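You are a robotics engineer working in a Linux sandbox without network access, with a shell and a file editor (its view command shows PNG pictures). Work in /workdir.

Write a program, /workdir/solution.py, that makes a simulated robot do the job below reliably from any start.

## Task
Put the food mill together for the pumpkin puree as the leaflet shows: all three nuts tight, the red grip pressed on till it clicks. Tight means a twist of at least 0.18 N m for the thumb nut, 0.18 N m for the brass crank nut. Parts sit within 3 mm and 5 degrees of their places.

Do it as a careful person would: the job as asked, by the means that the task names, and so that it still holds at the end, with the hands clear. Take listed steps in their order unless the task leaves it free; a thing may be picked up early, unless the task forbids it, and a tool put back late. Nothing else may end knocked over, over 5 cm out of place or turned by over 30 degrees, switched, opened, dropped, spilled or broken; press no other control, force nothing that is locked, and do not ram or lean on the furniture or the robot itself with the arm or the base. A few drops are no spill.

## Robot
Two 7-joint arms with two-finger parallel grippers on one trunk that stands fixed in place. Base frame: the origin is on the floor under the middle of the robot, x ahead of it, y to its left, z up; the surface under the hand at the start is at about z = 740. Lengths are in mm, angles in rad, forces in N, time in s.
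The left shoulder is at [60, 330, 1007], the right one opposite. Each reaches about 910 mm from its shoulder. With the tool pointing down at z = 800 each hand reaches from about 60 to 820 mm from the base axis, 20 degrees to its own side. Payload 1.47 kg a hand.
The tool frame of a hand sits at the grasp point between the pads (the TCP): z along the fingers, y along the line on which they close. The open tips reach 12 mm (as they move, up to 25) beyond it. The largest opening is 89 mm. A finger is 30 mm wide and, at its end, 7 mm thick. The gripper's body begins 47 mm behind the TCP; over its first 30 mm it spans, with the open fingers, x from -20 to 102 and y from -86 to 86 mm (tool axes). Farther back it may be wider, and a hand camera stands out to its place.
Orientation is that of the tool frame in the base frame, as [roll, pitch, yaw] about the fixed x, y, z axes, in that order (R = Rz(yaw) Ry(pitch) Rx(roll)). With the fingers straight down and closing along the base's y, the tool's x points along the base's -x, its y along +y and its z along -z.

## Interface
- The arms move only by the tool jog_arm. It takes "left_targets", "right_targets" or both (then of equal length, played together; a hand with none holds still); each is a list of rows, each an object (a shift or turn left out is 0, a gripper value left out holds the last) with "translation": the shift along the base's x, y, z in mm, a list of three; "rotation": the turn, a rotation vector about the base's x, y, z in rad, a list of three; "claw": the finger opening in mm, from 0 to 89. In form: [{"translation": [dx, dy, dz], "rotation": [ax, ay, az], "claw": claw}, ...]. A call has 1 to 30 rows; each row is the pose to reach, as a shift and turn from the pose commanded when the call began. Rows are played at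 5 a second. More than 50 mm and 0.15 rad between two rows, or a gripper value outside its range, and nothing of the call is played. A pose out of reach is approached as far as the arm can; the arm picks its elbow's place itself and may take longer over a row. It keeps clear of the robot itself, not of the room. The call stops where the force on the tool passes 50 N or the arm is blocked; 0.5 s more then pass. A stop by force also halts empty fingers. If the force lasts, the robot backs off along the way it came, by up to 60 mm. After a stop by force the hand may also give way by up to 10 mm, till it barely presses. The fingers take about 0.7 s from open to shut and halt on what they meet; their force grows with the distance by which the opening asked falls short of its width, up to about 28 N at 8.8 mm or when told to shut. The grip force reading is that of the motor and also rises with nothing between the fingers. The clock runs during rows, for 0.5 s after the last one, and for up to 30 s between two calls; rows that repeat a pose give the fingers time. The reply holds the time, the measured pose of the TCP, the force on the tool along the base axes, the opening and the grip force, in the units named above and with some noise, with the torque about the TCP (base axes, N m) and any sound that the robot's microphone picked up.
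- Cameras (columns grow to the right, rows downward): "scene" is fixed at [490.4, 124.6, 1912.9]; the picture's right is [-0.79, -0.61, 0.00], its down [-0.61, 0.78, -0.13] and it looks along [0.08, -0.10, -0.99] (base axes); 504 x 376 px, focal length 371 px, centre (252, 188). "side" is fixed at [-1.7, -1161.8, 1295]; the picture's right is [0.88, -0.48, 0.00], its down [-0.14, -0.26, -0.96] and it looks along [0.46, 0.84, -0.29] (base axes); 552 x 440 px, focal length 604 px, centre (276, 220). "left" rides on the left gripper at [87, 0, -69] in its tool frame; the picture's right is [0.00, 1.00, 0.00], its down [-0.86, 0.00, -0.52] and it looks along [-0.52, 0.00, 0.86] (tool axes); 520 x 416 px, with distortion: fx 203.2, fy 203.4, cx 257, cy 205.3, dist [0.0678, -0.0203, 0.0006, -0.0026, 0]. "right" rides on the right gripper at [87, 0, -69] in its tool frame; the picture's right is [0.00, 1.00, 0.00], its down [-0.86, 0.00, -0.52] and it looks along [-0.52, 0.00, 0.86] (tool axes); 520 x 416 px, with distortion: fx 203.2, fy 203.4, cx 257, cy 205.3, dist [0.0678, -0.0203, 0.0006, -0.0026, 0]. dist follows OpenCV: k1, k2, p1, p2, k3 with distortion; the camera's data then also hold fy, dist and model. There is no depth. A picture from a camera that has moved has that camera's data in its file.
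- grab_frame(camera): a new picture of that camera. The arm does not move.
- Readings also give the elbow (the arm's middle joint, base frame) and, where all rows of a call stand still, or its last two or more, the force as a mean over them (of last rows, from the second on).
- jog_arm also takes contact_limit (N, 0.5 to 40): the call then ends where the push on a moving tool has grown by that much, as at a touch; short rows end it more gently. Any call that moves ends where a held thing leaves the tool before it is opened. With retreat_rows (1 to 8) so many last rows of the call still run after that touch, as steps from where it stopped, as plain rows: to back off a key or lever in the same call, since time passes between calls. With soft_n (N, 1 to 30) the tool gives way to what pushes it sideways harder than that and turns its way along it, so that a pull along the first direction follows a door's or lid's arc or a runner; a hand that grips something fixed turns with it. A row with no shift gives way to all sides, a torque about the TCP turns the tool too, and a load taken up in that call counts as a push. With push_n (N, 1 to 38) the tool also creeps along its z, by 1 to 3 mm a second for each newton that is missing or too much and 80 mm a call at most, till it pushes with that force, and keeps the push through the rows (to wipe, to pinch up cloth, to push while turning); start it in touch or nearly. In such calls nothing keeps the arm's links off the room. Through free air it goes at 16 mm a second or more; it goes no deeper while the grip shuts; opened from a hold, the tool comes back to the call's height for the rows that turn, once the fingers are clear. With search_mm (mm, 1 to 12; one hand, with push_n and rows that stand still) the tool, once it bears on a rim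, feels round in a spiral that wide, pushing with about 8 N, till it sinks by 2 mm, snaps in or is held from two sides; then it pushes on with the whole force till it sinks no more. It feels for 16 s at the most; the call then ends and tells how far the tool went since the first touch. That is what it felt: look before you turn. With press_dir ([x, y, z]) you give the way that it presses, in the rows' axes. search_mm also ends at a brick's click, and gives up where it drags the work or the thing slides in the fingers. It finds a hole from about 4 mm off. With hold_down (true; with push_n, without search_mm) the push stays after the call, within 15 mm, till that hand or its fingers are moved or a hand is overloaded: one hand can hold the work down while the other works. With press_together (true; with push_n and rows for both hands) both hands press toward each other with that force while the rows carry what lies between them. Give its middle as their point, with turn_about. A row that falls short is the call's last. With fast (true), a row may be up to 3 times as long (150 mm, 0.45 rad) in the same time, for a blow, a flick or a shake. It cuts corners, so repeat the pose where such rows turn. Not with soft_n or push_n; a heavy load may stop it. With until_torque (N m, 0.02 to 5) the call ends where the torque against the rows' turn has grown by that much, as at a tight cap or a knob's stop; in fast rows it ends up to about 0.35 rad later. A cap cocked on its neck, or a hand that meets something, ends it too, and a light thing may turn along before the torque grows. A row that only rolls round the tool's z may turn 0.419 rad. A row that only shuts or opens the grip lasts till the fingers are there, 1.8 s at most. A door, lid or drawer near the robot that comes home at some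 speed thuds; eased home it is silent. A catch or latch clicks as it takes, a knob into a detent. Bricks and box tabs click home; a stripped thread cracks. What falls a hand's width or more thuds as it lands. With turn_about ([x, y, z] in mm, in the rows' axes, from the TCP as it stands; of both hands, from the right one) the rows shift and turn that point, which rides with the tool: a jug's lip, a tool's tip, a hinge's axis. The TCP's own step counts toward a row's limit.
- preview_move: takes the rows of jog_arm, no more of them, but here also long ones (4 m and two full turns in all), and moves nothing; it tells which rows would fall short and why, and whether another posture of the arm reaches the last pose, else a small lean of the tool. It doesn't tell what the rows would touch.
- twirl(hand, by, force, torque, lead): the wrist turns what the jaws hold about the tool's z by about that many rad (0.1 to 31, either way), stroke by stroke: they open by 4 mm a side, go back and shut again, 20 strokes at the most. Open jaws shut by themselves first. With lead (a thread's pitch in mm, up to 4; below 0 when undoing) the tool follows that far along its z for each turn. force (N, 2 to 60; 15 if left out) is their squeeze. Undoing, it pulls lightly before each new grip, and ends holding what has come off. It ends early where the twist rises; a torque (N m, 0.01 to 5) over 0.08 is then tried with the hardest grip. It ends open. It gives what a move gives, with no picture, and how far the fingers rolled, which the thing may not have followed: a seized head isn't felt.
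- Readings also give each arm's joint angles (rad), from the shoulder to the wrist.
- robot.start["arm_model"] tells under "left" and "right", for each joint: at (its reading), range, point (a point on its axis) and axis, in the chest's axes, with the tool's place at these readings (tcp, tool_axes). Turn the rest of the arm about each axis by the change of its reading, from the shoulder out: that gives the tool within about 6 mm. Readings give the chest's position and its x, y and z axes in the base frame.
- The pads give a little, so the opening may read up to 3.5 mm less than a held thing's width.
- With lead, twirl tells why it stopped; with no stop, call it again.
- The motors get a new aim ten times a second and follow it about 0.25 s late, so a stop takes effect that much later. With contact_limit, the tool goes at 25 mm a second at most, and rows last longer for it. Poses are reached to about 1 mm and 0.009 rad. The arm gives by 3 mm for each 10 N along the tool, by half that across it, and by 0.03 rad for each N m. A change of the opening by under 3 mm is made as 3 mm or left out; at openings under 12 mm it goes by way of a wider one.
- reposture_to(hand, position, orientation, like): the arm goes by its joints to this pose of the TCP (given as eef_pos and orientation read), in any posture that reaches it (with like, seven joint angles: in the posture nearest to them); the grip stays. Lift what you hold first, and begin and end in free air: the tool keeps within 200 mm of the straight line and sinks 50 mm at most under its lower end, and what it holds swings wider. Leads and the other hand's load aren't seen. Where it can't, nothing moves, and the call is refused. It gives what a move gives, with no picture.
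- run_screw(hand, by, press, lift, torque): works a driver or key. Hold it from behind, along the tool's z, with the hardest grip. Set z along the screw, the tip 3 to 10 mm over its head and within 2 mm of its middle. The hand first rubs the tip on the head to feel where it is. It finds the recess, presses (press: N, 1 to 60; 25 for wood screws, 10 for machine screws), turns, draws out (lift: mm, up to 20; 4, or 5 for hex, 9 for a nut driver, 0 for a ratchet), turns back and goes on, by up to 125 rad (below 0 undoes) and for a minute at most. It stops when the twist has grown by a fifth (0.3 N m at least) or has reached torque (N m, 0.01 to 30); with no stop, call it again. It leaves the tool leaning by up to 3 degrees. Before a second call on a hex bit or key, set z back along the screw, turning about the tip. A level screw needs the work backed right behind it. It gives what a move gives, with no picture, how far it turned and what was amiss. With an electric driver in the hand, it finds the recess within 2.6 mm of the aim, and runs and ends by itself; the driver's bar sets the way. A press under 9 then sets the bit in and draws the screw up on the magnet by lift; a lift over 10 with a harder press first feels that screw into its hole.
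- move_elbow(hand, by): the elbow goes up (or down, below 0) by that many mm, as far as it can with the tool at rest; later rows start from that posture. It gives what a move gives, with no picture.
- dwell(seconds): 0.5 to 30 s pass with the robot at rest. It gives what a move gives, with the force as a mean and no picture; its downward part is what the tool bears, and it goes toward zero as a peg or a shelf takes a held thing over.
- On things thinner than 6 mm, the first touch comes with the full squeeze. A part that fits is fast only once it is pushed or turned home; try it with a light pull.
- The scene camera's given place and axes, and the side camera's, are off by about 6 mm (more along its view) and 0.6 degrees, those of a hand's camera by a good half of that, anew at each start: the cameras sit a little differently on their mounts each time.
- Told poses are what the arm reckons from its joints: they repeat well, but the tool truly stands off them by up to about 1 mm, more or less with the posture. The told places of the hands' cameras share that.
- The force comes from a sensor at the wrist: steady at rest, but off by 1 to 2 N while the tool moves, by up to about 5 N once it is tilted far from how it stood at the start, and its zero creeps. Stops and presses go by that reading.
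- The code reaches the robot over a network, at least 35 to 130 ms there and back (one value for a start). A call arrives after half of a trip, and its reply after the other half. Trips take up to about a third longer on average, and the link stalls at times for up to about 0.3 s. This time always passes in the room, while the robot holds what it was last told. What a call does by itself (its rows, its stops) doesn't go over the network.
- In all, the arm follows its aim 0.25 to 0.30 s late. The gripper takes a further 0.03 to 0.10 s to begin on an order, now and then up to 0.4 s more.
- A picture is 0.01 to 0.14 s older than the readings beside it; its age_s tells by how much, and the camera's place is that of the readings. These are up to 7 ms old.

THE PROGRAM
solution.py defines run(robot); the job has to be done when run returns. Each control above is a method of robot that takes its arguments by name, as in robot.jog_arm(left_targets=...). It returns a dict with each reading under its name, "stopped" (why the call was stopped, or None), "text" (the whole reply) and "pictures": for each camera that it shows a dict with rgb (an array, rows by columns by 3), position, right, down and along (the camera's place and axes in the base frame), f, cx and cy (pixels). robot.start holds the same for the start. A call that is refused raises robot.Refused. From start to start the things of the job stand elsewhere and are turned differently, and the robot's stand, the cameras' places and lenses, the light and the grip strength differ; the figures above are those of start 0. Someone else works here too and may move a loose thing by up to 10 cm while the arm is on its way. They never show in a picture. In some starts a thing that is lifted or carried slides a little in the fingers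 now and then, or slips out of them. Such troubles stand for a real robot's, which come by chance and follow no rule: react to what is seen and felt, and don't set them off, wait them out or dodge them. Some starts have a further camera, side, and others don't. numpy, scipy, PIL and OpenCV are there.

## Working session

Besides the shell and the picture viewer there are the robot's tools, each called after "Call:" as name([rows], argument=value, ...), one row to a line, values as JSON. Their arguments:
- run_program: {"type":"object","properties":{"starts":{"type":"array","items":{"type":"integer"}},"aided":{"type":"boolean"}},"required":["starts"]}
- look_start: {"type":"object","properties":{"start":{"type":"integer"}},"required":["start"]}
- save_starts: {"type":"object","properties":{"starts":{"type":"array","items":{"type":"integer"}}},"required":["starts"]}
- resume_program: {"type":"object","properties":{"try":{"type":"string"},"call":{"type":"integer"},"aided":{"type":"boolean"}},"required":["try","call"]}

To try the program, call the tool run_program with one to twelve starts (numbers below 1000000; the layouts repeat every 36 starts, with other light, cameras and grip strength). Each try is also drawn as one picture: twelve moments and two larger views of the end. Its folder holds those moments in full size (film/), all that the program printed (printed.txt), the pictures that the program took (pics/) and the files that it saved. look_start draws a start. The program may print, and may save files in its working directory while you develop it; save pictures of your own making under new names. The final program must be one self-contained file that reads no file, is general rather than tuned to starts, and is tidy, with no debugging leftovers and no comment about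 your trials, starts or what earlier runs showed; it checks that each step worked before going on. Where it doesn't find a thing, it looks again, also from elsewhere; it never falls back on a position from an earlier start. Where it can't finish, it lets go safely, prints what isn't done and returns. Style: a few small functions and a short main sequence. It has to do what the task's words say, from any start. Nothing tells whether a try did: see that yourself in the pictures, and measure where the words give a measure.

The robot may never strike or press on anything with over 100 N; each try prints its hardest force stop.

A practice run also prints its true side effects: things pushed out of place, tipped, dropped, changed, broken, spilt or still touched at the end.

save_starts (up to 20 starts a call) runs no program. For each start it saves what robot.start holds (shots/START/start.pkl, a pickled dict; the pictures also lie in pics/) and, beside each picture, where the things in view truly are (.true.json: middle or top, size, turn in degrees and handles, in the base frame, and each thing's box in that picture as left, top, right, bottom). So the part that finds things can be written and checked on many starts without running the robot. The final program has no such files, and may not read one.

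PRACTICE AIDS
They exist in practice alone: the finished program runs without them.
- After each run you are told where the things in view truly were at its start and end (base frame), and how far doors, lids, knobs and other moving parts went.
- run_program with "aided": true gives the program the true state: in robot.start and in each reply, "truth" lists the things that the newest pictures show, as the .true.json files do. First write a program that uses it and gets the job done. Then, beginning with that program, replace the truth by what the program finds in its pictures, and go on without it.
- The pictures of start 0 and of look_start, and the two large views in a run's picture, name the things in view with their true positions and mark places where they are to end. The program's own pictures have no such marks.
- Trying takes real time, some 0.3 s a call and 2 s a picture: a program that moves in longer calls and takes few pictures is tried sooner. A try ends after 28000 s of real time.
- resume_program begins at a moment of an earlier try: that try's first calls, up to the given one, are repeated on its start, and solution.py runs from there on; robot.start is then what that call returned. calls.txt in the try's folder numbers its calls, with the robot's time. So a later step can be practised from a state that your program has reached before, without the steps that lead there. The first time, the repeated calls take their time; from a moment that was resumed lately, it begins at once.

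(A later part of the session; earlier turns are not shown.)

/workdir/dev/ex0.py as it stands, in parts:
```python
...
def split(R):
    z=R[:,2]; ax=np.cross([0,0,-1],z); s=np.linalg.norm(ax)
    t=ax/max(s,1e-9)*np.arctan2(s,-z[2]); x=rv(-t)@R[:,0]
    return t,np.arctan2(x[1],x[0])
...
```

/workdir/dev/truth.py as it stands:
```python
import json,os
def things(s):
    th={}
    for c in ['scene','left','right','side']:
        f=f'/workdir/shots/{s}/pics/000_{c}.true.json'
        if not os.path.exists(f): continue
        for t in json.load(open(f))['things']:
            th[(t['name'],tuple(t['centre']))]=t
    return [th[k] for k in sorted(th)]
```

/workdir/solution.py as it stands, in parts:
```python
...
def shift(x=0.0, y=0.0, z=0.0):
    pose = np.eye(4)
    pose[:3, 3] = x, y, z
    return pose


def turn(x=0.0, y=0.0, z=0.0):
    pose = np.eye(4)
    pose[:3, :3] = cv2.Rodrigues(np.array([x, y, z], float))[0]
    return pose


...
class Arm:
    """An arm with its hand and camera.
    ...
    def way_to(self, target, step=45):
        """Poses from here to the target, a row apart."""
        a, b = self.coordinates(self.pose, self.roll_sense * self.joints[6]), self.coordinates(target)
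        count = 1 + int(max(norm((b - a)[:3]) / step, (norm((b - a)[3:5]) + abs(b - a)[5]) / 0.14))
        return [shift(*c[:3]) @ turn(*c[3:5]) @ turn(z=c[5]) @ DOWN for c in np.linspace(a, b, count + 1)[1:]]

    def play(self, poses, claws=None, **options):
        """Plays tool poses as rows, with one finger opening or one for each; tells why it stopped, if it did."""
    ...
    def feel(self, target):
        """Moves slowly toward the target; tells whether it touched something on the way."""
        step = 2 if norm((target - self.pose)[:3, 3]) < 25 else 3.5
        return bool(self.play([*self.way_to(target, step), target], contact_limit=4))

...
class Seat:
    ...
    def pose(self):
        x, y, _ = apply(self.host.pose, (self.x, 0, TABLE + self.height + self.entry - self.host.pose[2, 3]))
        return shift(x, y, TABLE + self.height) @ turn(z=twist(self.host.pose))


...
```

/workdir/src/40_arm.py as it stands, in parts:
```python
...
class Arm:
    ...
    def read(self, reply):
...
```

```bash
cd /workdir && cat src/30_vision.py src/35_search.py; ls runs 2>/dev/null | tail -5; cat dev/seg.sh dev/lg.sh
```

```text
# ---------------------------------------------------------------- pictures

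class View:
    """A picture from a hand camera."""

    def __init__(self, picture, arm):
        self.lens, self.arm, self.tool = picture, arm, arm.pose
        self.told = shift(*picture['position'])
        self.told[:3, :3] = Rotation.from_matrix(np.c_[picture['right'], picture['down'], picture['along']]).as_matrix()
        self.image = cv2.GaussianBlur(picture['rgb'].astype(np.float32), (0, 0), 0.7)
        self.clear = np.zeros(self.image.shape[:2], np.uint8)
        self.clear[3:int(0.82 * len(self.clear)), 3:-3] = 1
        for block in hand_shape(arm.gap)[:6]:
            corners = self.project(apply(self.tool, block.corners)).astype(np.int32)
            cv2.fillConvexPoly(self.clear, cv2.convexHull(corners), 0)
        self.clear = cv2.erode(self.clear, np.ones((5, 5)))
        self.paints = paints(self.image, self.clear)
        self.dots = cv2.GaussianBlur(np.dstack([20 * self.paints['dotted']] * 3), (0, 0), 1)

    @property
    def camera(self):
        return self.told @ self.arm.camera_error

    @property
    def eye(self):
        return self.camera[:3, 3]

    def project(self, points):
        x, y, z = np.moveaxis(apply(inv(self.camera), points), -1, 0)
        x, y = x / np.maximum(z, 1), y / np.maximum(z, 1)
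        k1, k2, p1, p2 = self.lens.get('dist', (0, 0, 0, 0))[:4]
        r = np.minimum(x * x + y * y, 3)
        radial = 1 + k1 * r + k2 * r * r
        u = x * radial + 2 * p1 * x * y + p2 * (r + 2 * x * x)
        v = y * radial + 2 * p2 * x * y + p1 * (r + 2 * y * y)
        return np.stack([u * self.lens['f'] + self.lens['cx'],
                         v * self.lens.get('fy', self.lens['f']) + self.lens['cy']], -1)

    def blank(self, mask, thing):
        """Clears the pixels of mask that the thing covers."""
        for piece in thing.shape:
            points = apply(thing.pose, piece.edges(apply(inv(thing.pose), self.eye))[:, :3])
            points = points[unit(points - self.eye) @ self.camera[:3, 2] > 0.4]
            if len(points):
                cv2.fillConvexPoly(mask, cv2.convexHull(self.project(points).round().astype(np.int32)), 0)

    def sees(self, points, others):
        """Which points lie in the picture, behind neither the fingers nor other things."""
        seen = sample(self.clear, self.project(points)[None], cv2.INTER_NEAREST)[0] > 0
        for thing in others:
            toward = thing.place - self.eye
            near = seen & (norm(np.cross(unit(points - self.eye), toward), axis=1) < thing.radius)
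            if near.any():
                back = inv(thing.pose)
                seen[near] = ~thing.hides(apply(back, points[near]), apply(back, self.eye))
        return seen


def sample(image, pixels, method=cv2.INTER_LINEAR):
    return cv2.remap(image, pixels.astype(np.float32), None, method)


def ramp(value, low, high):
    return np.clip((value - low) / (high - low), 0, 1)


def dotted(image, clear):
    """Where small dark spots lie close together."""
    light = cv2.GaussianBlur(np.log(image.mean(2) + 15), (0, 0), 0.8)
    xx, xy, yy = (cv2.Sobel(light, -1, *order) for order in ((2, 0), (1, 1), (0, 2)))
    spots = ramp((xx + yy) / 2 - hypot((xx - yy) / 2, xy), 0.07, 0.12) * clear
    return cv2.morphologyEx(spots, cv2.MORPH_CLOSE, cv2.getStructuringElement(cv2.MORPH_ELLIPSE, (19, 19)))


def paints(image, clear):
    """How black, white, red, brass and dotted each pixel looks, from 0 to 1."""
    white = np.median(image[clear > 0], axis=0)
    r, g, b = np.moveaxis(image * white.mean() / white + 4, -1, 0)
    light = np.maximum(r, g)
    ground = cv2.morphologyEx(cv2.medianBlur(light, 5), cv2.MORPH_CLOSE, np.ones((45, 45)))
    shade = cv2.morphologyEx(cv2.medianBlur(np.minimum(light, 255).astype(np.uint8), 15), cv2.MORPH_OPEN, np.ones((35, 35)))
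    grey = ramp(r / b, 1.7, 1.3)
    return {'black': ramp(light / ground, 0.65, 0.45) * grey,
            'white': ramp(light / np.maximum(shade, 1.08 * white.mean()), 1.1, 1.3) * grey,
            'red': ramp(r / g, 1.7, 2.3),
            'brass': ramp(g / b, 1.9, 2.6),
            'dotted': dotted(image, clear)}


def edge_field(image, faint):
    """The edges as complex numbers: at twice the angle of their run, and of size a half where they are so faint."""
    level = cv2.blur(image.mean(2), (5, 5)) + 15
    square = ((np.gradient(image, axis=0) + 1j * np.gradient(image, axis=1)) ** 2).sum(2) / level ** 2
    return -square / (abs(square) + faint ** 2)


def edge_offsets(view, thing, edges, reach):
    """For each model edge point: its pixel, its normal, and the offset and quality of the edge seen there."""
    pixels = view.project(edges[:, :3])
    along = unit(view.project(edges[:, :3] + 0.1 * edges[:, 3:]) - pixels)
    normal = along[:, ::-1] * (-1, 1)
    steps = np.arange(-reach - 1, reach + 1.1, 0.5)
    across = pixels[:, None] + normal[:, None] * steps[:, None]
    image = view.dots if thing.paint == 'dotted' else view.image
    left, mid, right = (sample(image, across + side * along[:, None], cv2.INTER_CUBIC) for side in (-1, 0, 1))
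    profile = (left + mid + right) / 3
    level = profile.mean((1, 2))[:, None] + 15
    slope = norm(profile[:, 2:] - profile[:, :-2], axis=2) / level
    skew = norm(right - left, axis=2)[:, 1:-1] / 2 / level
    quality = np.clip((slope ** 2 - 2 * skew ** 2) / (slope ** 2 + 0.06 ** 2), 0, 1)[:, 1:-1]
    peaks = (slope[:, 1:-1] >= slope[:, :-2]) & (slope[:, 1:-1] > slope[:, 2:])
    merit = peaks * quality * slope[:, 1:-1] ** 0.3 * np.exp(-(steps[2:-2] / reach) ** 2)
    rows, best = np.arange(len(edges)), merit.argmax(1)
    a, b, c = (slope[rows, best + k] for k in range(3))
    offset = steps[best + 2] + 0.25 * np.clip((a - c) / np.minimum(a - 2 * b + c, -1e-6), -1, 1)
    return pixels, normal, offset, (peaks * quality)[rows, best]


def shown_edges(thing, pose, view, others):
    edges = thing.outline(pose, view.eye)
    return edges[view.sees(apply(pose, edges[:, :3]), others)]


def match(thing, pose, views, others=()):
    """The share of the thing's edges, at this pose, that the views bear out; and how many points that rests on."""
    found = [np.zeros(0)]
    for view in views:
        edges = shown_edges(thing, pose, view, others)
        if len(edges):
            _, _, offset, quality = edge_offsets(view, thing, moved(pose, edges), 2)
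            found.append(quality * np.exp(-(offset / 1.1) ** 2))
    found = np.concatenate(found)
    return found.sum() / (len(found) + 10), len(found)


def fit(thing, pose, views, others=(), slack=(20, 20, 20, 1, 1, 1), axes=np.eye(3),
        reaches=(5, 4, 3, 2, 2, 1.5), calibrate=None):
    """Moves a pose till the thing's edges lie on those in the views.

    slack is how far it may shift along and turn about the axes. The camera of the arm
    named by calibrate is corrected along with it.
    """
    stiffness = np.diag(1 / np.r_[slack, [4, 4, 4, 0.01, 0.01, 0.01] if calibrate else []] ** 2)
    total = np.zeros(len(stiffness))
    for step, reach in enumerate(reaches):
        if step % 2 == 0:
            shown = [shown_edges(thing, pose, view, others) for view in views]
        middle = apply(pose, thing.middle)
        matrix, pull = stiffness.copy(), -stiffness @ total
        for view, edges in zip(views, shown):
            if len(edges) == 0:
                continue
            edges = moved(pose, edges)
            points = edges[:, :3]
            pixels, normal, offset, quality = edge_offsets(view, thing, edges, reach)
            weight = quality * np.maximum(1 - (offset / reach) ** 2, 0) ** 2
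            slope = ((view.project(points + 0.01 * np.eye(3)[:, None]) - pixels) * normal).sum(2).T * 100
            columns = [slope @ axes, np.cross(points - middle, slope) @ axes]
            if calibrate:
                own = -view.camera[:3, :3] * (view.arm is calibrate)
                columns += [slope @ own, np.cross(points - view.eye, slope) @ own]
            jacobian = np.hstack(columns)
            matrix += jacobian.T @ (jacobian * weight[:, None])
            pull += jacobian.T @ (weight * offset)
        change = np.linalg.solve(matrix, pull)
        total += change
        pose = shift(*axes @ change[:3]) @ about(middle, turn(*axes @ change[3:6])) @ pose
        if calibrate:
            calibrate.camera_error = calibrate.camera_error @ shift(*change[6:9]) @ turn(*change[9:])
    return pose




def best_fit(thing, starts, views, others, slack):
    """The best match that a fit from any of these poses comes to, and its pose."""
    poses = [fit(thing, start, views, others, slack) for start in starts]
    return max(((match(thing, pose, views, others)[0], pose) for pose in poses), key=lambda found: found[0])


def likeliest(thing, pose, views, others, changes, count):
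    """Of the poses that these changes make of pose, so many whose edges run best along those in the views."""
    total = np.zeros(len(changes))
    for view in views:
        edges = moved(pose, shown_edges(thing, pose, view, others))
        if len(edges):
            edges = edges[::len(edges) // 150 + 1]
            run = unit(view.project(edges[:, :3] + 0.1 * edges[:, 3:]) - view.project(edges[:, :3])) @ (1j, 1)
            field = edge_field(view.image, 0.04) * view.clear
            field = cv2.GaussianBlur(np.dstack([field.real, field.imag]).astype(np.float32), (0, 0), 1)
            total += (sample(field, view.project(apply(changes, edges[:, :3]))) @ (1, -1j) @ run ** 2).real
    return changes[total.argsort()[::-1][:count]] @ pose
# ---------------------------------------------------------------- finding things

CELL, LAYER = 3.0, 6.0
TABLE_AREA = (230, -540), (980, 640)
LEAFLET_AREA = (680, -800), (960, 300)


class Sweep:
    """The views laid onto level planes, where they agree on the edges that lie at that height."""

    def __init__(self, views, area, others=()):
        self.views, self.layers = views, {}
        self.x, self.y = np.meshgrid(*(np.arange(low, high, CELL) for low, high in zip(*area)), indexing='ij')
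        self.clear = [view.clear.copy() for view in views]
        for (view, clear), thing in product(zip(views, self.clear), others):
            view.blank(clear, thing)

    def layer(self, index):
        """Maps of the edges in each of eight directions (in percent), and of the paints, so many layers over the table."""
        if index not in self.layers:
            points = np.dstack([self.x, self.y, 0 * self.x + TABLE + index * LAYER])
            edges, paint, total = 0, {}, 0.15
            for view, clear in zip(self.views, self.clear):
                pixels = view.project(points).astype(np.float32)
                weight = sample(clear, pixels, cv2.INTER_NEAREST) * (300 / norm(points - view.eye, axis=2)) ** 3
                edges = edges + weight * edge_field(sample(view.image, pixels), 0.12)
                paint = {k: paint.get(k, 0) + weight * sample(v, pixels) for k, v in view.paints.items()}
                total = total + weight
            edges = [np.pad((100 * edges / total * np.exp(-1j * a)).real.round().astype(np.int8), 80) for a in around(8)]
            self.layers[index] = edges, {k: np.float32(v / total) for k, v in paint.items()}
        return self.layers[index]

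    def response(self, thing, pose):
        """How well the thing, at this pose about the origin, fits when moved over each cell."""
        edges = moved(pose, thing.outline(pose, (TABLE + 350) * UP))
        edges = edges[(abs(edges[:, 5]) < 0.9) & (edges[:, 2] < TABLE + 135)]
        edges = edges[::len(edges) // 100 + 1]
        rows, columns = self.x.shape
        total = np.zeros_like(self.x, np.int16)
        for x, y, z, dx, dy, _ in edges:
            i, j = 80 + round(x / CELL), 80 + round(y / CELL)
            maps = self.layer(round((z - TABLE) / LAYER))[0]
            total += maps[round(arctan2(dy, dx) * 8 / pi) % 8][i:i + rows, j:j + columns]
        total = total / np.float32(100 * len(edges))
        if thing.paint:
            paint = self.layer(round((np.percentile(edges[:, 2], 70) - TABLE) / LAYER))[1][thing.paint]
            if thing.paint == 'dotted':
                return cv2.blur(paint, (33, 33))
            total = (total + 0.3) * np.minimum(2 * cv2.blur(paint, (5, 5)), 1)
        return total

    def clutter(self, points, floor):
        """For each set of points, how strongly the edges of things that rise over the floor show under it."""
        first = int((floor - TABLE) / LAYER + 1.4)
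        strength = np.max([self.layer(first + k)[0] for k in range(3)], (0, 1)) / 100
        cells = (points[..., :2] - (self.x[0, 0], self.y[0, 0])) / CELL + 80.5
        i, j = np.moveaxis(np.clip(cells, 0, np.array(strength.shape) - 1).astype(int), -1, 0)
        return np.sqrt((strength[i, j] ** 4).mean(-1))

    def guesses(self, thing, tip, count, others, wrong):
        """The likeliest poses of the thing at this tip, at different places that other things leave free."""
        rises = (0, 7, 14) if thing in PARTS else (0,)
        poses = [shift(z=rise) @ rest(thing, attitude) for attitude in attitudes(thing, [tip]) for rise in rises]
        best, which = np.zeros_like(self.x), np.zeros(self.x.shape, int)
        for index, pose in enumerate(poses):
            response = self.response(thing, pose)
            which[response > best] = index
            best = np.maximum(best, response)
        for x, y, _ in wrong:
            best[hypot(self.x - x, self.y - y) < 25] = 0
        while count and best.max() > 0.05:
            cell = np.unravel_index(best.argmax(), best.shape)
            best[hypot(self.x - self.x[cell], self.y - self.y[cell]) < 15] = 0
            pose = shift(self.x[cell], self.y[cell]) @ poses[which[cell]]
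            if not taken(thing, pose, others):
                count -= 1
                yield pose


def taken(thing, pose, others):
    """Whether the thing at this pose would be where one of the others is."""
    middle = apply(pose, thing.middle)
    return any(norm(middle - other.place) < 300 if thing in LEAFLETS and other in LEAFLETS
               else any(piece.contains(apply(inv(other.pose), [middle]), 8)[0] for piece in other.shape)
               for other in others)


def on_table(thing, pose):
    """The pose, raised as far as it takes to keep the thing out of the table."""
    return shift(z=max(TABLE - apply(pose, thing.points)[:, 2].min(), 0)) @ pose


def rest(thing, attitude):
    """The thing in this attitude on the table, with its middle over the origin."""
    return on_table(thing, attitude @ shift(*-np.array(thing.middle)))


def attitudes(thing, tips):
    for tip, yaw in product(radians(tips), thing.yaws):
        for toward in around(int(max(1, np.sqrt(abs(sin(tip))) * (6 + thing.radius / 4 + 4 * abs(sin(tip)))))):
            yield turn(z=toward) @ turn(y=tip) @ turn(z=yaw - toward)


def best_views(thing, pose, views, others, count=4):
    """The views that show most of the thing, from nearest."""
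    points = apply(pose, thing.points[::len(thing.points) // 40 + 1])
    worth = [view.sees(points, others).mean() ** 2 / norm(view.eye - points.mean(0)) for view in views]
    return [views[i] for i in np.argsort(worth)[::-1][:count] if worth[i] > 0.3 * max(worth)]


def paint_contrast(thing, pose, view):
    """How much more of the thing's paint shows within its outline than just round it."""
    area = np.zeros_like(view.clear)
    cv2.fillConvexPoly(area, cv2.convexHull(view.project(apply(pose, thing.points)).round().astype(np.int32)), 1)
    ring = cv2.dilate(area, np.ones((11, 11))) - cv2.dilate(area, np.ones((5, 5)))
    within, outside = (cv2.mean(view.paints[thing.paint], mask * view.clear)[0] for mask in (area, ring))
    return within - 1.6 * outside


def score(thing, pose, views, others):
    """From 0 to 1, how sure the views make it that the thing lies at this pose."""
    lowest = apply(pose, thing.points)[:, 2].min() - TABLE
    if not views or not -9 < lowest < 25 or taken(thing, pose, others):
        return 0
    share = match(thing, pose, views, others)[0]
    if thing.paint:
        contrast = np.mean([paint_contrast(thing, pose, view) for view in views])
        share *= np.clip(contrast / {'white': 0.12, 'brass': 0.25}.get(thing.paint, 0.5), 0, 1)
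    if thing is CRANK:      # the bright top of its pin tells one end from the other
        top = apply(pose, [(PIN, 0, 25)])
        share *= 1 - 0.3 * np.mean([sample(view.paints['black'], view.project(top)[None]) for view in views])
    return share


def lookalikes(thing, pose):
    """Other poses at the same place that are easily taken for this one."""
    if thing is CRANK:
        return [pose @ about(thing.middle, turn(z=yaw) @ turn(y=dip)) for yaw, dip in product((0, pi), (-0.25, 0, 0.25))]
    return [shift(*apply(pose, thing.middle)) @ attitude @ shift(*-np.array(thing.middle))
            for attitude in attitudes(thing, thing.tips) if thing.radius < 30]


def find(thing, sweep, others, count=6, slack=(20, 20, 6, 0.4, 0.4, 0.4), wrong=()):
    """The best score that any pose of the thing gets in the sweep's views, and that pose."""
    def refine(pose):
        views = best_views(thing, pose, sweep.views, others)
        pose = fit(thing, pose, views, others, slack)
        return score(thing, pose, views, others), pose

    guesses = [pose for tip in thing.tips for pose in sweep.guesses(thing, tip, count, others, wrong)]
    best = max(map(refine, guesses), key=lambda found: found[0], default=(0, None))
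    if best[0] > 0.1:
        best = max([best, *map(refine, lookalikes(thing, best[1]))], key=lambda found: found[0])
    return best


018_start35
018_start7
018_start9
019_start38
019_start71
#!/bin/bash
# seg.sh RUN START from to : log without looks, repostures and tracebacks
/workdir/dev/lg.sh $1 $2 $3 $4 | grep -E '^ *[0-9]+ t' | grep -v -E "look| rep |${X:-zzzz}" | sed -E 's/ Ey [-0-9.]+//; s/, / /g; s/\["stopped in row [0-9]+ \([a-z]+ hand\): //; s/ t[0-9]+ / /; s/refit_//'
#!/bin/bash
# lg.sh RUN START from to : compact log
awk -v a=${3:-0} -v b=${4:-99999} '($1+0>=a && $1+0<=b) || $1 !~ /^[0-9]+$/' /workdir/runs/$1_start$2/log.txt | sed -E "s/ T \[[^]]*\]//; s/ q \[[^]]*\]//; s/ +/ /g; s/\[ /[/g; s/ \]/]/g; s/the force on the tool changed by as much as was asked.*/TOUCH/; s/'contact_limit'/cl/; s/ w[0-9]+ / /" | cut -c1-${W:-200}
```

```bash
cd /workdir && W=190 X='refit_mill|load match' dev/seg.sh 019 38 92 190
```

```text
 92 . r 17 {cl: 4} [736.9 -208.2 768.] [172.8 -57.7 7.8] F [0.4 -1.1 0.3] g 40.1 
 93 . r 2 [736.9 -208.1 768.2] [172.8 -57.7 7.8] F [0.4 -1.3 0.4] g 20.4 
 93 = pick m0.59 gap 20.4 sleeve [759.9 -208. 751.1] y-17.0 t90.3 ERR [0.9 3. 1.1] (y92 t90)
 93 > insert 
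 94 . r 4 [736.2 -208.5 869.2] [172.7 -57.6 7.9] F [0.2 -1.4 0.1] g 20.4 
 97 . r 2 [623.6 -22.5 955.8] [-179.9 31.6 -59.6] F [-0.4 1.0 -0.2] g 20.4 
 98 = load from [-14.6 -0.5 8.6] moved [-2.5 0.4 3.2] [0.5 3.3 -0.5] sleeve [614.3 -5.5 931.3] y-41.8 t176.4 ERR [-0.7 1.5 -1.7] (y-40 t179)
 98 = part True m0.55/234 paddle [630.1 -8.6 829.4] y-90.2 t0.7 ERR [2.1 0.4 -0.6] (y-90 t0)
 99 . r 11 {cl: 4} [624.6 -25.4 936.8] [179. 35.3 -61.] F [-0.4 0.9 -0.4] g 20.4 
 100 = load from [-17.1 -0.1 11.8] moved [-0.6 0.5 0.] [0. 0. -0.1] sleeve [613.8 -7. 913.9] y-176.5 t179.7 ERR [-1.2 2. -2.1] (y-40 t177)
 100 = part True m0.56/234 paddle [629.7 -8.6 829.2] y-90.5 t0.8 ERR [1.7 0.4 -0.8] (y-90 t0)
 101 . r 2 [624.7 -26.7 935.8] [178.2 35. -62.] F [-0.3 1.1 -0.4] g 20.4 
 102 . r 27 {cl: 4} [625.3 -25.6 907.3] [178.3 35.1 -61.8] F [-0.2 0.9 0.6] g 20.4 TOUCH
 103 . r 16 {'push_n': 4} [625.2 -25.7 907.1] [178.5 35.3 -61.8] F [-0.6 0.4 3.9] g 20.4 
 104 . r 16 {'push_n': 4} [625.3 -26. 907.1] [178.5 35.3 -61.7] F [-0.6 0.5 4.2] g 20.4 
 105 . r 16 {'push_n': 4} [625.3 -26.5 906.9] [178.5 35.3 -61.7] F [-0.4 0.8 4.1] g 20.4 
 106 . r 16 {'push_n': 4} [625.5 -26.2 907.] [178.4 35.2 -61.8] F [-0.4 0.6 3.1] g 20.4 
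 107 . r 16 {'push_n': 4} [625.2 -26.3 907.] [178.6 35.3 -61.7] F [0.1 0.7 4.3] g 20.4 
 108 . r 16 {'push_n': 4} [625.2 -26.2 907.] [178.5 35.2 -61.8] F [-0.3 0.8 2.9] g 20.4 
 108 = lower False above 54.5
 109 . r 5 [624.6 -26.4 948.3] [178.4 35.1 -61.9] F [-0.4 1.2 -0.7] g 20.4 
 110 = load from [-17.7 0.4 11.8] moved [-0.4 -0.5 -0.3] [-0.2 0. 0.5] sleeve [614. -7.7 925.8] y102.2 t179.3 ERR [-1. 2.3 -1.2] (y-41 t177)
 110 = part True m0.56/223 paddle [630.3 -8.5 829.4] y-90.4 t0.8 ERR [2.3 0.5 -0.6] (y-90 t0)
 111 . r 8 {cl: 4} [624.8 -25.8 935.7] [178.9 34.9 -61.1] F [-0.5 1.0 -0.3] g 20.4 
 112 = load from [-18.1 -0.1 11.6] moved [0.4 -0.1 -0.1] [-0.3 -0.1 0.8] sleeve [614.3 -7.6 912.9] y121.7 t179.0 ERR [-0.7 2.4 -2.1] (y-40 t177)
 112 = part True m0.54/233 paddle [630.3 -8.7 829.2] y-90.4 t0.8 ERR [2.3 0.3 -0.8] (y-90 t0)
 113 . r 2 [624.9 -26.1 936.6] [-179.7 35.1 -59.7] F [-0.6 1.1 -0.3] g 20.4 
 114 . r 28 {cl: 4} [625.3 -25.9 907.6] [-179.7 35.1 -59.7] F [-0.4 0.9 0.3] g 20.4 TOUCH
 115 . r 16 {'push_n': 4} [625.6 -26. 907.5] [-179.4 35.4 -59.5] F [-1.1 0.2 4.1] g 20.4 
 116 . r 16 {'push_n': 4} [625.4 -26.1 907.5] [-179.4 35.3 -59.5] F [-1.0 0.2 3.4] g 20.4 
 117 . r 16 {'push_n': 4} [625.4 -26.1 907.4] [-179.4 35.4 -59.5] F [-1.1 0.4 4.0] g 20.4 
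 118 . r 16 {'push_n': 4} [625.7 -25.9 907.5] [-179.5 35.4 -59.5] F [-1.0 0.3 3.5] g 20.4 
 119 . r 16 {'push_n': 4} [625.4 -26.2 907.4] [-179.4 35.4 -59.4] F [-0.5 0.8 3.3] g 20.4 
 120 . r 16 {'push_n': 4} [625.8 -26. 907.5] [-179.5 35.4 -59.5] F [-1.1 0.5 3.4] g 20.4 
 120 = lower False above 55.3
 121 . r 5 [625.5 -26.4 947.6] [-179.5 35.2 -59.6] F [0.1 1.2 -0.7] g 20.4 
 122 = load from [-17.7 -0.2 11.4] moved [0.1 -0.1 -0.1] [0.1 -0. -0.2] sleeve [615.4 -8. 925.] y143.1 t179.4 ERR [-0.6 2. -2.] (y-39 t177)
 122 = part True m0.55/225 paddle [630.8 -8.3 829.3] y-90.9 t0.8 ERR [1.8 0.7 -0.7] (y-90 t0)
 123 . r 7 {cl: 4} [624.5 -25.6 935.7] [179.6 35. -60.5] F [-0.3 1.1 -0.4] g 20.4 
 124 = load from [-17.6 -0.3 11.3] moved [0.3 -0. -0.1] [-0. -0. 0.1] sleeve [614.5 -7.6 912.9] y83.8 t179.8 ERR [-0.5 1.4 -2.1] (y-40 t177)
 124 = part True m0.53/234 paddle [630.5 -8.2 829.] y-90.8 t0.9 ERR [1.5 0.8 -1.] (y-90 t0)
 125 . r 2 [624.5 -25.7 936.7] [179.7 35. -60.5] F [-0.5 1.2 -0.2] g 20.4 
 126 . r 28 {cl: 4} [624.7 -25.3 851.2] [179.6 35. -60.5] F [-0.5 1.1 -0.1] g 20.4 TOUCH
 126 = lower True above -1.1
 127 . r 4 [624.7 -25.3 851.2] [179.6 35. -60.5] F [-0.5 0.9 -0.5] g 38.8 
 127 = insert 
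 128 . r 5 [624.5 -25.2 895.6] [179.7 35. -60.5] F [-0.3 1.2 -0.6] g 38.8 
 129 = part True m0.41/76 sleeve [614.9 -8.5 829.] y-90.9 t0.2 ERR [0.9 -0.5 -1.] (y-39 t180)
 129 = sits True sleeve
 129 = assemble DONE sleeve
 129 > assemble cross bar
 129 > locate cross bar
 130 . r 2 [624.4 -24.9 940.5] [179.7 35. -60.5] F [-0.4 1.2 -0.5] g 38.8 
 133 . l 2 [523.2 305.6 930.3] [-179.9 -26.1 -0.2] F [-0.5 0.2 0.6] g 88.7 
 136 = find 0.74 cross bar [594.3 384.8 757.2] y5.8 t0.7 ERR [-2.7 -0.2 -0.8] (y6 t0)
 136 = stand_upright cross bar [594.1 384.8 757.] y5.8 t0.0 ERR [-2.9 -0.2 -1.] (y6 t0)
 136 = plan_carry 1.64 left lean 0>0 yaw 6>-90 goal [615.4 -9.5 853.4]
 136 > pick cross bar
 138 . l 3 [553.8 379.6 835.] [179.9 -0.1 5.9] F [0.0 0.2 0.1] g 45.9 
 140 . l 18 {cl: 4} [554.4 381.3 779.] [-179.6 -0.1 5.4] F [-0.1 0.0 0.0] g 45.9 
 141 . l 2 [554.5 381.4 779.3] [-179.6 -0.1 5.4] F [-0.3 0.1 0.4] g 27.9 
 141 = pick m0.75 gap 27.9 cross bar [594.3 384.7 756.6] y5.8 t0.0 ERR [-2.7 -0.3 -1.4] (y6 t0)
 141 > insert 
 142 . l 3 [555.1 381.1 861.] [-179.6 0. 5.4] F [0.0 0.2 -1.1] g 27.9 
 144 . l 2 [615.4 29.5 934.3] [-179.9 -0.1 -90.6] F [-0.2 0.3 -1.3] g 27.9 
 145 = load from [39.9 0.6 25.8] moved [-0.8 0.3 2.5] [-0.3 -3.4 0.3] cross bar [614.1 -9.8 909.1] y-90.6 t3.4 ERR [-1.9 2.2 0.1] (y-91 t5)
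 146 . l 11 {cl: 4} [613.5 31.6 916.2] [-179.3 -3.4 -89.8] F [-0.3 0.0 -1.3] g 27.9 
 147 = load from [39.1 0.9 28.3] moved [1.4 0. 2.3] [0.7 -1.5 -0.] cross bar [613. -10.7 891.1] y-89.7 t1.7 ERR [-2. 1.3 -1.9] (y-90 t2)
 148 . l 2 [613.9 34. 917.6] [179.8 -4.9 -89.7] F [0.0 0.3 -1.2] g 27.9 
 149 . l 14 {cl: 4} [614.2 33.3 887.8] [180. -5.1 -89.8] F [-0.1 0.2 -0.4] g 27.9 TOUCH
 150 . l 16 {'push_n': 4} [614.1 33.3 887.7] [-179.8 -5.4 -89.7] F [0.1 0.8 2.8] g 27.9 
 151 . l 16 {'push_n': 4} [614.4 33.2 887.7] [-179.9 -5.4 -89.8] F [-0.7 1.0 2.9] g 27.9 
 152 . l 16 {'push_n': 4} [614.3 33.2 887.7] [-179.9 -5.3 -89.8] F [-0.5 1.3 2.8] g 27.9 
 153 . l 16 {'push_n': 4} [613.5 33.6 887.9] [-179.9 -5.3 -89.8] F [-0.7 1.0 2.3] g 27.9 
 154 . l 16 {'push_n': 4} [613.3 33.5 887.9] [180. -5.3 -89.8] F [-0.6 1.0 2.4] g 27.9 
 155 . l 16 {'push_n': 4} [613.6 33.6 887.9] [180. -5.3 -89.8] F [-0.8 0.8 2.2] g 27.9 
 155 = lower False above 7.6
 156 . l 5 [613.8 33.3 930.4] [180. -5.1 -89.7] F [-0.2 0.3 -1.4] g 27.9 
 157 = load from [40.4 0.9 30.6] moved [0.5 0.1 -0.2] [0. 0.3 0.1] cross bar [613. -10.2 906.8] y-89.7 t0.3 ERR [-2. 0.8 -1.2] (y-90 t1)
 158 . l 8 {cl: 4} [612.9 34.8 917.2] [179.9 -5. -89.7] F [-0.3 0.1 -1.0] g 27.9 
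 159 = load from [41. 1. 30.4] moved [-0.1 0.2 -0.3] [0.1 -0.1 0.] cross bar [611.9 -8.5 893.7] y-89.8 t0.1 ERR [-2.1 0.5 -1.3] (y-90 t0)
 160 . l 2 [612.9 34.8 917.3] [179.9 -5. -89.7] F [-0.3 0.2 -1.1] g 27.9 
 161 . l 14 {cl: 4} [614.3 34.1 888.] [-179.9 -4.9 -89.8] F [-0.4 0.3 0.2] g 27.9 TOUCH
 162 . l 16 {'push_n': 4} [614. 34. 888.1] [-179.9 -4.8 -89.5] F [0.2 0.1 2.4] g 27.9 
 163 . l 16 {'push_n': 4} [614.1 34.1 888.] [180. -5. -89.6] F [-0.3 -0.1 2.6] g 27.9 
 164 . l 16 {'push_n': 4} [613.8 34.1 888.] [179.9 -4.9 -89.6] F [0.3 -0.1 1.9] g 27.9 
 165 . l 16 {'push_n': 4} [613.8 34.1 888.] [179.9 -4.9 -89.6] F [0.2 -0.1 2.2] g 27.9 
 166 . l 16 {'push_n': 4} [613.5 34. 888.] [179.9 -4.9 -89.6] F [0.0 -0.1 2.0] g 27.9 
 167 . l 16 {'push_n': 4} [613.6 34. 888.] [179.9 -4.9 -89.6] F [0.1 -0.1 2.4] g 27.9 
 167 = lower False above 8.0
 168 . l 5 [613.4 34.6 929.6] [179.8 -4.6 -89.6] F [-0.5 0.0 -1.1] g 27.9 
 169 = load from [40.8 1.2 30.1] moved [0.3 -0.1 -0.2] [-0. 0.1 -0.2] cross bar [612.5 -8.8 906.1] y-89.6 t0.2 ERR [-1.5 0.2 -0.9] (y-90 t0)
 170 . l 8 {cl: 4} [612.9 34.3 917.5] [179.9 -4.6 -89.6] F [-0.2 0.2 -1.2] g 27.9 
 171 = load from [41.2 1.1 29.9] moved [0.1 0.1 -0.1] [0. 0.1 0.] cross bar [612. -9.2 894.1] y-89.6 t0.1 ERR [-2. 0.8 -0.9] (y-90 t0)
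 172 . l 2 [613.9 33.7 916.5] [179.9 -4.7 -89.6] F [-0.3 0.0 -1.3] g 27.9 
 173 . l 14 {cl: 4} [614.2 33.8 888.2] [-180. -4.9 -89.6] F [-0.6 0.2 -0.2] g 27.9 TOUCH
 174 . l 16 {'push_n': 4} [613.8 34.1 888.] [-179.8 -5.2 -89.6] F [0.1 -0.5 2.6] g 27.9 
 175 . l 16 {'push_n': 4} [613.9 34.2 888.] [-179.8 -5.2 -89.6] F [-0.2 -0.3 2.7] g 27.9 
 176 . l 16 {'push_n': 4} [613.9 34.2 888.] [-179.8 -5.2 -89.6] F [-0.3 -0.3 2.9] g 27.9 
 177 . l 16 {'push_n': 4} [614. 34.3 888.] [-179.9 -5.1 -89.6] F [0.0 -0.2 1.9] g 27.9 
 178 . l 16 {'push_n': 4} [613.7 34.3 887.9] [-179.9 -5.1 -89.6] F [0.3 -0.4 2.3] g 27.9 
 179 . l 16 {'push_n': 4} [613.7 34.3 887.9] [-179.9 -5.1 -89.6] F [-0.1 -0.4 2.3] g 27.9 
 179 = lower False above 8.1
 180 . l 5 [613. 34.5 928.5] [180. -4.8 -89.6] F [-0.2 0.1 -1.5] g 27.9 
 180 FAILED in insert the cross bar does not go onto its seat
 180 FAILED in carry the cross bar does not go onto its seat
 180 > set_down 
 181 . l 2 [613.5 34.4 943.9] [180. -4.8 -89.6] F [-0.2 -0.2 -1.2] g 27.9 
 183 . l 3 [551.5 381.8 804.8] [-179.9 -4.8 5.4] F [-0.4 0.0 -0.9] g 27.9 
 184 = load from [41.2 1.1 29.8] moved [-0.8 -1.4 0.] [-0.1 0. -0.1] cross bar [594.1 386.1 781.5] y5.5 t0.3 ERR [-1.9 0.1 -0.5] (y5 t0)
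 185 . l 14 {cl: 4} [551.8 380.7 782.2] [-179.9 -5.3 5.4] F [-0.6 0.0 -0.6] g 27.9 TOUCH
 186 . l 4 [551.2 380.9 782.4] [-179.9 -4.8 5.5] F [-0.1 0.0 -0.3] g 46.2 
 187 . l 4 [551.1 380.8 783.1] [-179.9 -4.8 5.4] F [-0.2 0.1 -0.2] g 64.3 
 188 . l 3 [551.5 380.8 860.7] [-179.9 -4.8 5.4] F [-0.2 -0.1 -0.1] g 64.3 
 190 . r 4 [309.4 -329.6 1060.] [-179.8 0. -0.2] F [0.3 0.4 -0.2] g 56.8 
```

```bash
cd /workdir && ls runs | tr '\n' ' '; echo; cat > dev/ins.py <<'EOF'
import sys,re,glob
for d in sorted(sum([glob.glob('/workdir/runs/%s_start*'%r) for r in sys.argv[1:]],[])):
    try: L=open(d+'/log.txt').read().split('\n')
    except: continue
    part=None; out=[]; seq=[]
    for l in L:
        m=re.search(r'> assemble (.*)',l)
        if m: part=m.group(1)
        if '> insert' in l: seq=[]
        m=re.search(r'\. [lr] \d+ (\{.*?\})? ?\[ *([-\d.]+) +([-\d.]+) +([-\d.]+) *\]',l)
        if m:
            k=m.group(1) or ''
            if 'push_n' in k: seq.append(('w',float(m.group(4))))
            elif 'contact' in k and 'stopped' in l: seq.append(('t',float(m.group(4))))
            last=float(m.group(4))
        m=re.search(r'= lower (\w+) above ([-\d.]+)',l)
        if m:
            base=last-float(m.group(2))
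            if any(k=='w' for k,z in seq) or m.group(1)=='False':
                out.append('%s:%s%s'%(part[:7],' '.join('%s%.0f'%(k,z-base) for k,z in seq),'' if m.group(1)=='True' else ' FAIL'))
            seq=[]
    print(d.split('/')[-1],' | '.join(out))
EOF
python3 dev/ins.py 017 018 019
```

```text
002_start1 004_start0 005_start0 006_start36 007_start36 008_start36 009_start36 010_start36 011_start36 012_start36 013_start36 014_start1 014_start10 014_start14 014_start19 014_start30 014_start32 014_start34 014_start35 014_start4 014_start5 014_start7 014_start9 015_start0 015_start1 015_start4 015_start9 016_start0 017_start0 017_start12 017_start16 017_start23 017_start28 017_start7 018_start1 018_start12 018_start16 018_start2 018_start23 018_start27 018_start34 018_start35 018_start7 018_start9 019_start38 019_start71 
017_start0 
017_start12 Traceback (most recent call last):
  File "/workdir/dev/ins.py", line 20, in <module>
    out.append('%s:%s%s'%(part[:7],' '.join('%s%.0f'%(k,z-base) for k,z in seq),'' if m.group(1)=='True' else ' FAIL'))
                          ~~~~^^^^
TypeError: 'NoneType' object is not subscriptable
```

```bash
cd /workdir && sed -i "s/part=None/part='?'/" dev/ins.py && python3 dev/ins.py 014 015 016 017 018 019 | cut -c1-420
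```

```text
014_start1 
014_start10 
014_start14 
014_start19 
014_start30 
014_start32 
014_start34 
014_start35 
014_start4 
014_start5 
014_start7 
014_start9 
015_start0 
015_start1 
015_start4 
015_start9 
016_start0 
017_start0 
017_start12 
017_start16 ?:t7 w-1 | ?:t4 w-3
017_start23 ?:t56 w-1 | ?:t8 w4 t4 w-1 | ?: FAIL | ?: FAIL | ?: FAIL | ?: FAIL | ?: FAIL | ?: FAIL
017_start28 ?:t3 w-4
017_start7 
018_start1 sleeve:t55 w-1 | first t:t3 w-2
018_start12 
018_start16 sleeve:t56 w56 FAIL | sleeve:t56 w56 FAIL | sleeve:t56 w56 FAIL | sleeve:t56 w-1 | crank:t19 w19 FAIL | crank:t19 w19 FAIL | crank:t20 w20 FAIL | brass n:t2 w-4
018_start2 sleeve:t56 w-2 | first t:t2 w-4 | crank:t8 w-1
018_start23 sleeve:t56 w50 t-1 | first t:t2 w-3 | second :t5 w-2
018_start27 sleeve:t56 w55 FAIL | sleeve:t56 w56 FAIL | sleeve:t56 w56 FAIL | first t:t3 w-3
018_start34 sleeve:t41 w-2 | first t:t3 w-3 | crank:t6 w-2
018_start35 crank:t19 w-3
018_start7 sleeve:t56 w-1 | first t:t2 w-3
018_start9 crank:t21 w20 FAIL | crank:t21 w21 FAIL | crank:t22 w22 FAIL
019_start38 sleeve:t55 w55 w55 w54 w54 w54 w54 FAIL | sleeve:t55 w55 w55 w55 w55 w55 w55 FAIL | cross b:t8 w7 w7 w7 w8 w8 w8 FAIL | cross b:t8 w8 w8 w8 w8 w8 w8 FAIL | cross b:t8 w8 w8 w8 w8 w8 w8 FAIL | first t:t5 t5 w-1 | red gri:t9 w-3
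019_start71 first t:t5 t4 w-1
```

```bash
cd /workdir && ls dev runs/019_start38 && sed -n '100,104p;147,151p' runs/019_start38/calls.txt | cut -c1-200; cat build.sh; cat dev/lib.py
```

```text
dev:
cal1.pkl
cal10.pkl
cal14.pkl
cal19.pkl
cal30.pkl
cal32.pkl
cal34.pkl
cal35.pkl
cal4.pkl
cal5.pkl
cal7.pkl
cal9.pkl
ex0.py
ex1.py
ex2.py
fix36.pkl
fix36b.pkl
fk.py
ins.py
lg.sh
lib.py
m1.py
m2.py
m3.py
m4.py
p1.py
p2.py
q1.py
q2.py
seg.sh
st.sh
t1.py
t10.py
t11.py
t12.py
t13.py
t2.py
t3.py
t4.py
t5.py
t6.py
t7.py
t8.py
t9.py
tab.py
tq.py
tr.py
truth.py
up.py
vis0.py
w1.py
w2.py
w3.py

runs/019_start38:
calls.txt
film
film.png
log.txt
pics
printed.txt
solution.py
views.pkl
100 177.2 s grab_frame
101 179.4 s jog_arm
102 182.7 s jog_arm
103 186.7 s jog_arm
104 190.8 s jog_arm
147 296.3 s grab_frame
148 298.2 s jog_arm
149 301.3 s jog_arm
150 305.3 s jog_arm
151 309.7 s jog_arm
#!/bin/bash
cd /workdir
join() { first=1; for f in "$@"; do [ $first = 1 ] || printf '\n\n'; first=0; sed -e :a -e '/^\n*$/{$d;N;ba' -e '}' $f; done; }
if [ "$1" = clean ]; then join src/[1-8]*.py > solution.py; else join src/[1-9]*.py > solution.py; fi
python3 -m py_compile solution.py && wc -l solution.py; python3 -m pyflakes solution.py 2>/dev/null
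import sys,glob,pickle,time,types
sys.path.insert(0,'/workdir/dev')
exec(''.join(open(f).read() for f in sorted(glob.glob('/workdir/src/[1-8]*.py'))))
np.set_printoptions(precision=2,suppress=True,linewidth=200)
from truth import things
def fake(): return types.SimpleNamespace(camera_error=np.eye(4),gap=89,pose=None)
class FA:
    def __init__(s): s.camera_error=np.eye(4); s.gap=89
def load(f,gap=None):
    S=pickle.load(open(f,'rb')); A={'left':FA(),'right':FA()}; V={}
    for k,p in S.items():
        if p['cam'] not in A: continue
        a=A[p['cam']]; a.pose=shift(*p['pose'][0]); a.pose[:3,:3]=p['pose'][1]; a.gap=p.get('gap',(gap or {}).get(k,89))
        V[k]=View(p,a)
    return V,A
def overlay(v,items,size=None,out=400,others=(),full=False):
    us=[v.project(apply(M,shown_edges(t,M,v,[o for o in others if o is not t])[:,:3])) for t,M in items]; u=np.vstack(us)
    im=v.lens['rgb'][...,::-1].copy()
    if full:
        s=full; A=np.array([[s,0,(s-1)/2],[0,s,(s-1)/2]],float); sz=(int(520*s),int(416*s))
        im[(v.clear==0)&(cv2.dilate(v.clear,np.ones((3,3)))>0)]=(255,0,0)
    else:
        c=v.project(apply(items[0][1],items[0][0].middle)); size=size or (np.abs(u-c).max()*2+16 if len(u) else 60); s=out/size; sz=(out,out)
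        A=np.array([[s,0,out/2-c[0]*s],[0,s,out/2-c[1]*s]])
    im=cv2.warpAffine(im,A,sz,flags=cv2.INTER_CUBIC)
    for q in u*s+A[:,2]: cv2.circle(im,tuple(np.round(q*8).astype(int)),6 if full else 9,(0,255,0),-1,cv2.LINE_AA,3)
    return im
def sheet(ims,cols,name='a'):
    ims=list(ims)+[ims[0]*0]*(-len(ims)%cols)
    cv2.imwrite(f'/workdir/v/{name}.png',np.vstack([np.hstack(ims[i:i+cols]) for i in range(0,len(ims),cols)]))
def true_bowl(s):
    t=[t for t in things(s) if t['name']=='food mill bowl'][0]
    return shift(*t['centre'][:2],740)@turn(z=radians(t['yaw']))@shift(25.5,-11)
def show(M): return '%s rv%s'%(M[:3,3],np.degrees(rotation_vector(M)))
def views_of(run,s,ns=None):
    """views from a run's views.pkl: dict n -> View (with .rec)"""
    f=open(f'/workdir/runs/{run}_start{s}/views.pkl','rb'); V={}; A={'left':FA(),'right':FA()}
    while True:
        try: r=pickle.load(f)
        except EOFError: break
        if ns is not None and r['n'] not in ns: continue
        p=dict(r['picture']); p['rgb']=cv2.imdecode(p['rgb'],1); a=FA(); a.pose=r['pose']; a.gap=r['gap']; a.camera_error=r['error']
        v=View(p,a); v.rec=r; V[r['n']]=v
    return V
def restore(v):
    for t,p,m in zip(THINGS,v.rec['poses'],v.rec['mounted']): t.pose,t.mounted=p,m
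```

```bash
cd /workdir && cat > dev/ex3.py <<'EOF'


def run(robot):
    import random
    st = robot.start
    side = 'right' if st['right_finger_gap'] < 30 else 'left'
    arm = Arm.__new__(Arm)
    arm.robot, arm.side, arm.load = robot, side, None
    arm.read(st)
    arm.rest = arm.wrench
    arm.way_to = lambda target, step=45: [shift(*(target - arm.pose)[:3, 3] * (k - 1)) @ target for k in np.linspace(0, 1, 2 + int(norm((target - arm.pose)[:3, 3]) / step))[1:]]
    bar = side == 'left'
    base = arm.pose.copy()
    mouth = inv(base) @ shift(614.0, -9.0, 740 + (121.6 if bar else 121.8)) @ turn(z=radians(-90))
    z0 = base[2, 3]
    rng = np.random.default_rng(1)
    amp = 0.18 if bar else 0.12
    for trial in range(12):
        if trial:
            arm.play(arm.way_to(shift(z=z0 + (4 if bar else 26) - arm.pose[2, 3]) @ arm.pose, 10))
            a, r = rng.uniform(0, 2 * pi), (rng.uniform(0, 1.2) if bar else 0.25 * trial)
            arm.play([shift(r * cos(a), r * sin(a), 4 if bar else 26) @ base] * 2)
            arm.feel(shift(z=z0 - 5 - arm.pose[2, 3]) @ arm.pose)
        out = ['%d off %s z %.1f:' % (trial, (arm.pose - base)[:2, 3].round(1), arm.pose[2, 3] - z0)]
        for k in range(6):
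            if arm.pose[2, 3] < z0 - 2:
                break
            m = arm.pose @ mouth
            rows = [m @ turn(x=amp * s * (-1) ** k) @ inv(mouth) for s in (0.5, 1, 1, 0.5, 0)]
            r = arm.play(rows, push_n=4, press_dir=[0, 0, -1])
            out.append('%.1f F%s%s' % (arm.pose[2, 3] - z0, arm.wrench[:3].round(1), r or ''))
        print(*out)
EOF
cat src/[1-7]*.py dev/ex3.py > solution.py; python3 -m py_compile solution.py
```

```text
(no output)
```

Call:
resume_program(try="019_start38", call=102, aided=true)

```text
start 38: the program ran to its end; ended at 268 s after 51 calls; force stops 0; side effects: ml sleeve is still touched; picture: runs/020_start38/film.png
truly, at the start (base frame, mm): food mill bowl middle [627.0, 15.0, 806.0], turned -90.0 degrees; sieve disc middle [538.0, 213.0, 750.0], turned -87.0 degrees; mill paddle middle [631.0, -243.0, 802.0], turned 177.0 degrees; bearing sleeve middle [759.0, -211.0, 750.0], turned 92.0 degrees; cross bar middle [597.0, 385.0, 758.0], turned 6.0 degrees; mill crank middle [711.0, 281.0, 752.0], turned 69.0 degrees; thumb nut middle [454.0, 38.0, 747.0], turned 118.0 degrees; thumb nut middle [483.0, -236.0, 755.0], turned -110.0 degrees; brass crank nut middle [863.0, -291.0, 747.0], turned -74.0 degrees; crank grip middle [643.0, 247.0, 753.0], turned 116.0 degrees; clear panel cover middle [605.0, -395.0, 768.0], turned 0.0 degrees; fuse holder middle [605.0, -810.0, 749.0], turned -90.0 degrees
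truly, at the end (base frame, mm): food mill bowl middle [627.0, 15.0, 806.0], turned -90.0 degrees; sieve disc middle [614.0, -9.0, 784.0], turned -102.0 degrees; mill paddle middle [629.0, -10.0, 830.0], turned -90.0 degrees; bearing sleeve middle [617.0, -12.0, 881.0], turned -39.0 degrees; cross bar middle [597.0, 385.0, 758.0], turned 6.0 degrees; mill crank middle [711.0, 281.0, 752.0], turned 69.0 degrees; thumb nut middle [454.0, 38.0, 747.0], turned 118.0 degrees; thumb nut middle [483.0, -236.0, 755.0], turned -110.0 degrees; brass crank nut middle [863.0, -291.0, 747.0], turned -74.0 degrees; crank grip middle [643.0, 247.0, 753.0], turned 116.0 degrees; leaflet middle [873.0, -9.0, 873.0], turned -87.0 degrees; mill parts board middle [602.0, -223.0, 750.0], turned -88.0 degrees; clear panel cover middle [605.0, -395.0, 768.0], turned 0.0 degrees; ribbed rest middle [600.0, 360.0, 747.0], turned -84.0 degrees
0 off [0. 0.] z 0.0: -0.2 F[-0.6  0.2  3.8] -6.6 F[-0.4  1.2 -0.6]
1 off [0.  0.3] z 0.0: 0.1 F[-1.   0.4  3.8] -6.6 F[-0.6  1.4 -0.9]
2 off [0.8 1.1] z 0.2: 0.1 F[-1.2  0.3  4.1] -5.3 F[-0.8  1.  -0.7]
3 off [0.9 0.4] z -0.2: -0.2 F[-1.   0.5  4.6] -5.2 F[-0.6  0.9 -0.6]
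4 off [1.1 0.6] z 0.5: 0.4 F[-1.4  0.3  4.3] -5.7 F[-0.8  1.  -0.8]
5 off [-0.3  1.1] z -4.7:
6 off [-1.6  0.9] z -5.0:
7 off [ 1.3 -2.1] z -5.4:
8 off [-1.1  1.6] z 0.3: 0.3 F[-0.5  0.6  4.4] -4.3 F[-0.2  0.6 -0.6]
9 off [-2.  -0.7] z 0.4: -9.4 F[-0.3  1.2 -0.5]
10 off [2.8 0.9] z 9.5: 9.4 F[-0.7  0.8  3.3] 3.3 F[-0.7  0.9 -0.7] -1.5 F[0.2 1.2 0.2] -12.3 F[-0.4  1.1 -1.2]
11 off [ 0.6 -1.2] z -0.5: -5.5 F[-0.5  1.  -0.2]
```

Call:
resume_program(try="019_start38", call=149, aided=true)

```text
start 38: the program ran to its end; ended at 342 s after 34 calls; force stops 0; side effects: none; picture: runs/021_start38/film.png
truly, at the start (base frame, mm): food mill bowl middle [627.0, 15.0, 806.0], turned -90.0 degrees; sieve disc middle [538.0, 213.0, 750.0], turned -87.0 degrees; mill paddle middle [631.0, -243.0, 802.0], turned 177.0 degrees; bearing sleeve middle [759.0, -211.0, 750.0], turned 92.0 degrees; cross bar middle [597.0, 385.0, 758.0], turned 6.0 degrees; mill crank middle [711.0, 281.0, 752.0], turned 69.0 degrees; thumb nut middle [454.0, 38.0, 747.0], turned 118.0 degrees; thumb nut middle [483.0, -236.0, 755.0], turned -110.0 degrees; brass crank nut middle [863.0, -291.0, 747.0], turned -74.0 degrees; crank grip middle [643.0, 247.0, 753.0], turned 116.0 degrees; clear panel cover middle [605.0, -395.0, 768.0], turned 0.0 degrees; fuse holder middle [605.0, -810.0, 749.0], turned -90.0 degrees
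truly, at the end (base frame, mm): food mill bowl middle [627.0, 15.0, 806.0], turned -90.0 degrees; sieve disc middle [614.0, -9.0, 784.0], turned -102.0 degrees; mill paddle middle [629.0, -8.0, 830.0], turned -90.0 degrees; bearing sleeve middle [614.0, -8.0, 830.0], turned -39.0 degrees; cross bar middle [647.0, 259.0, 750.0], turned 0.0 degrees; mill crank middle [711.0, 282.0, 753.0], turned 70.0 degrees; thumb nut middle [454.0, 38.0, 747.0], turned 118.0 degrees; thumb nut middle [483.0, -236.0, 755.0], turned -110.0 degrees; brass crank nut middle [863.0, -291.0, 747.0], turned -74.0 degrees; crank grip middle [598.0, 225.0, 753.0], turned -87.0 degrees; ribbed rest middle [600.0, 360.0, 747.0], turned -84.0 degrees; leaflet middle [873.0, -9.0, 873.0], turned -87.0 degrees; clear panel cover middle [605.0, -395.0, 768.0], turned 0.0 degrees; mill parts board middle [602.0, -223.0, 750.0], turned -88.0 degrees
0 off [0. 0.] z 0.0: -9.1 F[-0.1  0.1 -0.2]
1 off [-0.7  0.2] z -4.7:
2 off [1.  0.3] z -4.5:
3 off [0.3 0.4] z -5.2:
4 off [ 0.7 -0.1] z -5.0:
5 off [-0.1 -0.2] z -5.4:
6 off [ 0.7 -0.9] z -4.9:
7 off [0.1 0.8] z -5.0:
8 off [0.2 0.6] z -4.5:
9 off [ 0.4 -0.3] z -4.9:
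10 off [0.3 0.9] z -5.5:
11 off [ 0.8 -0.9] z -4.7:
```

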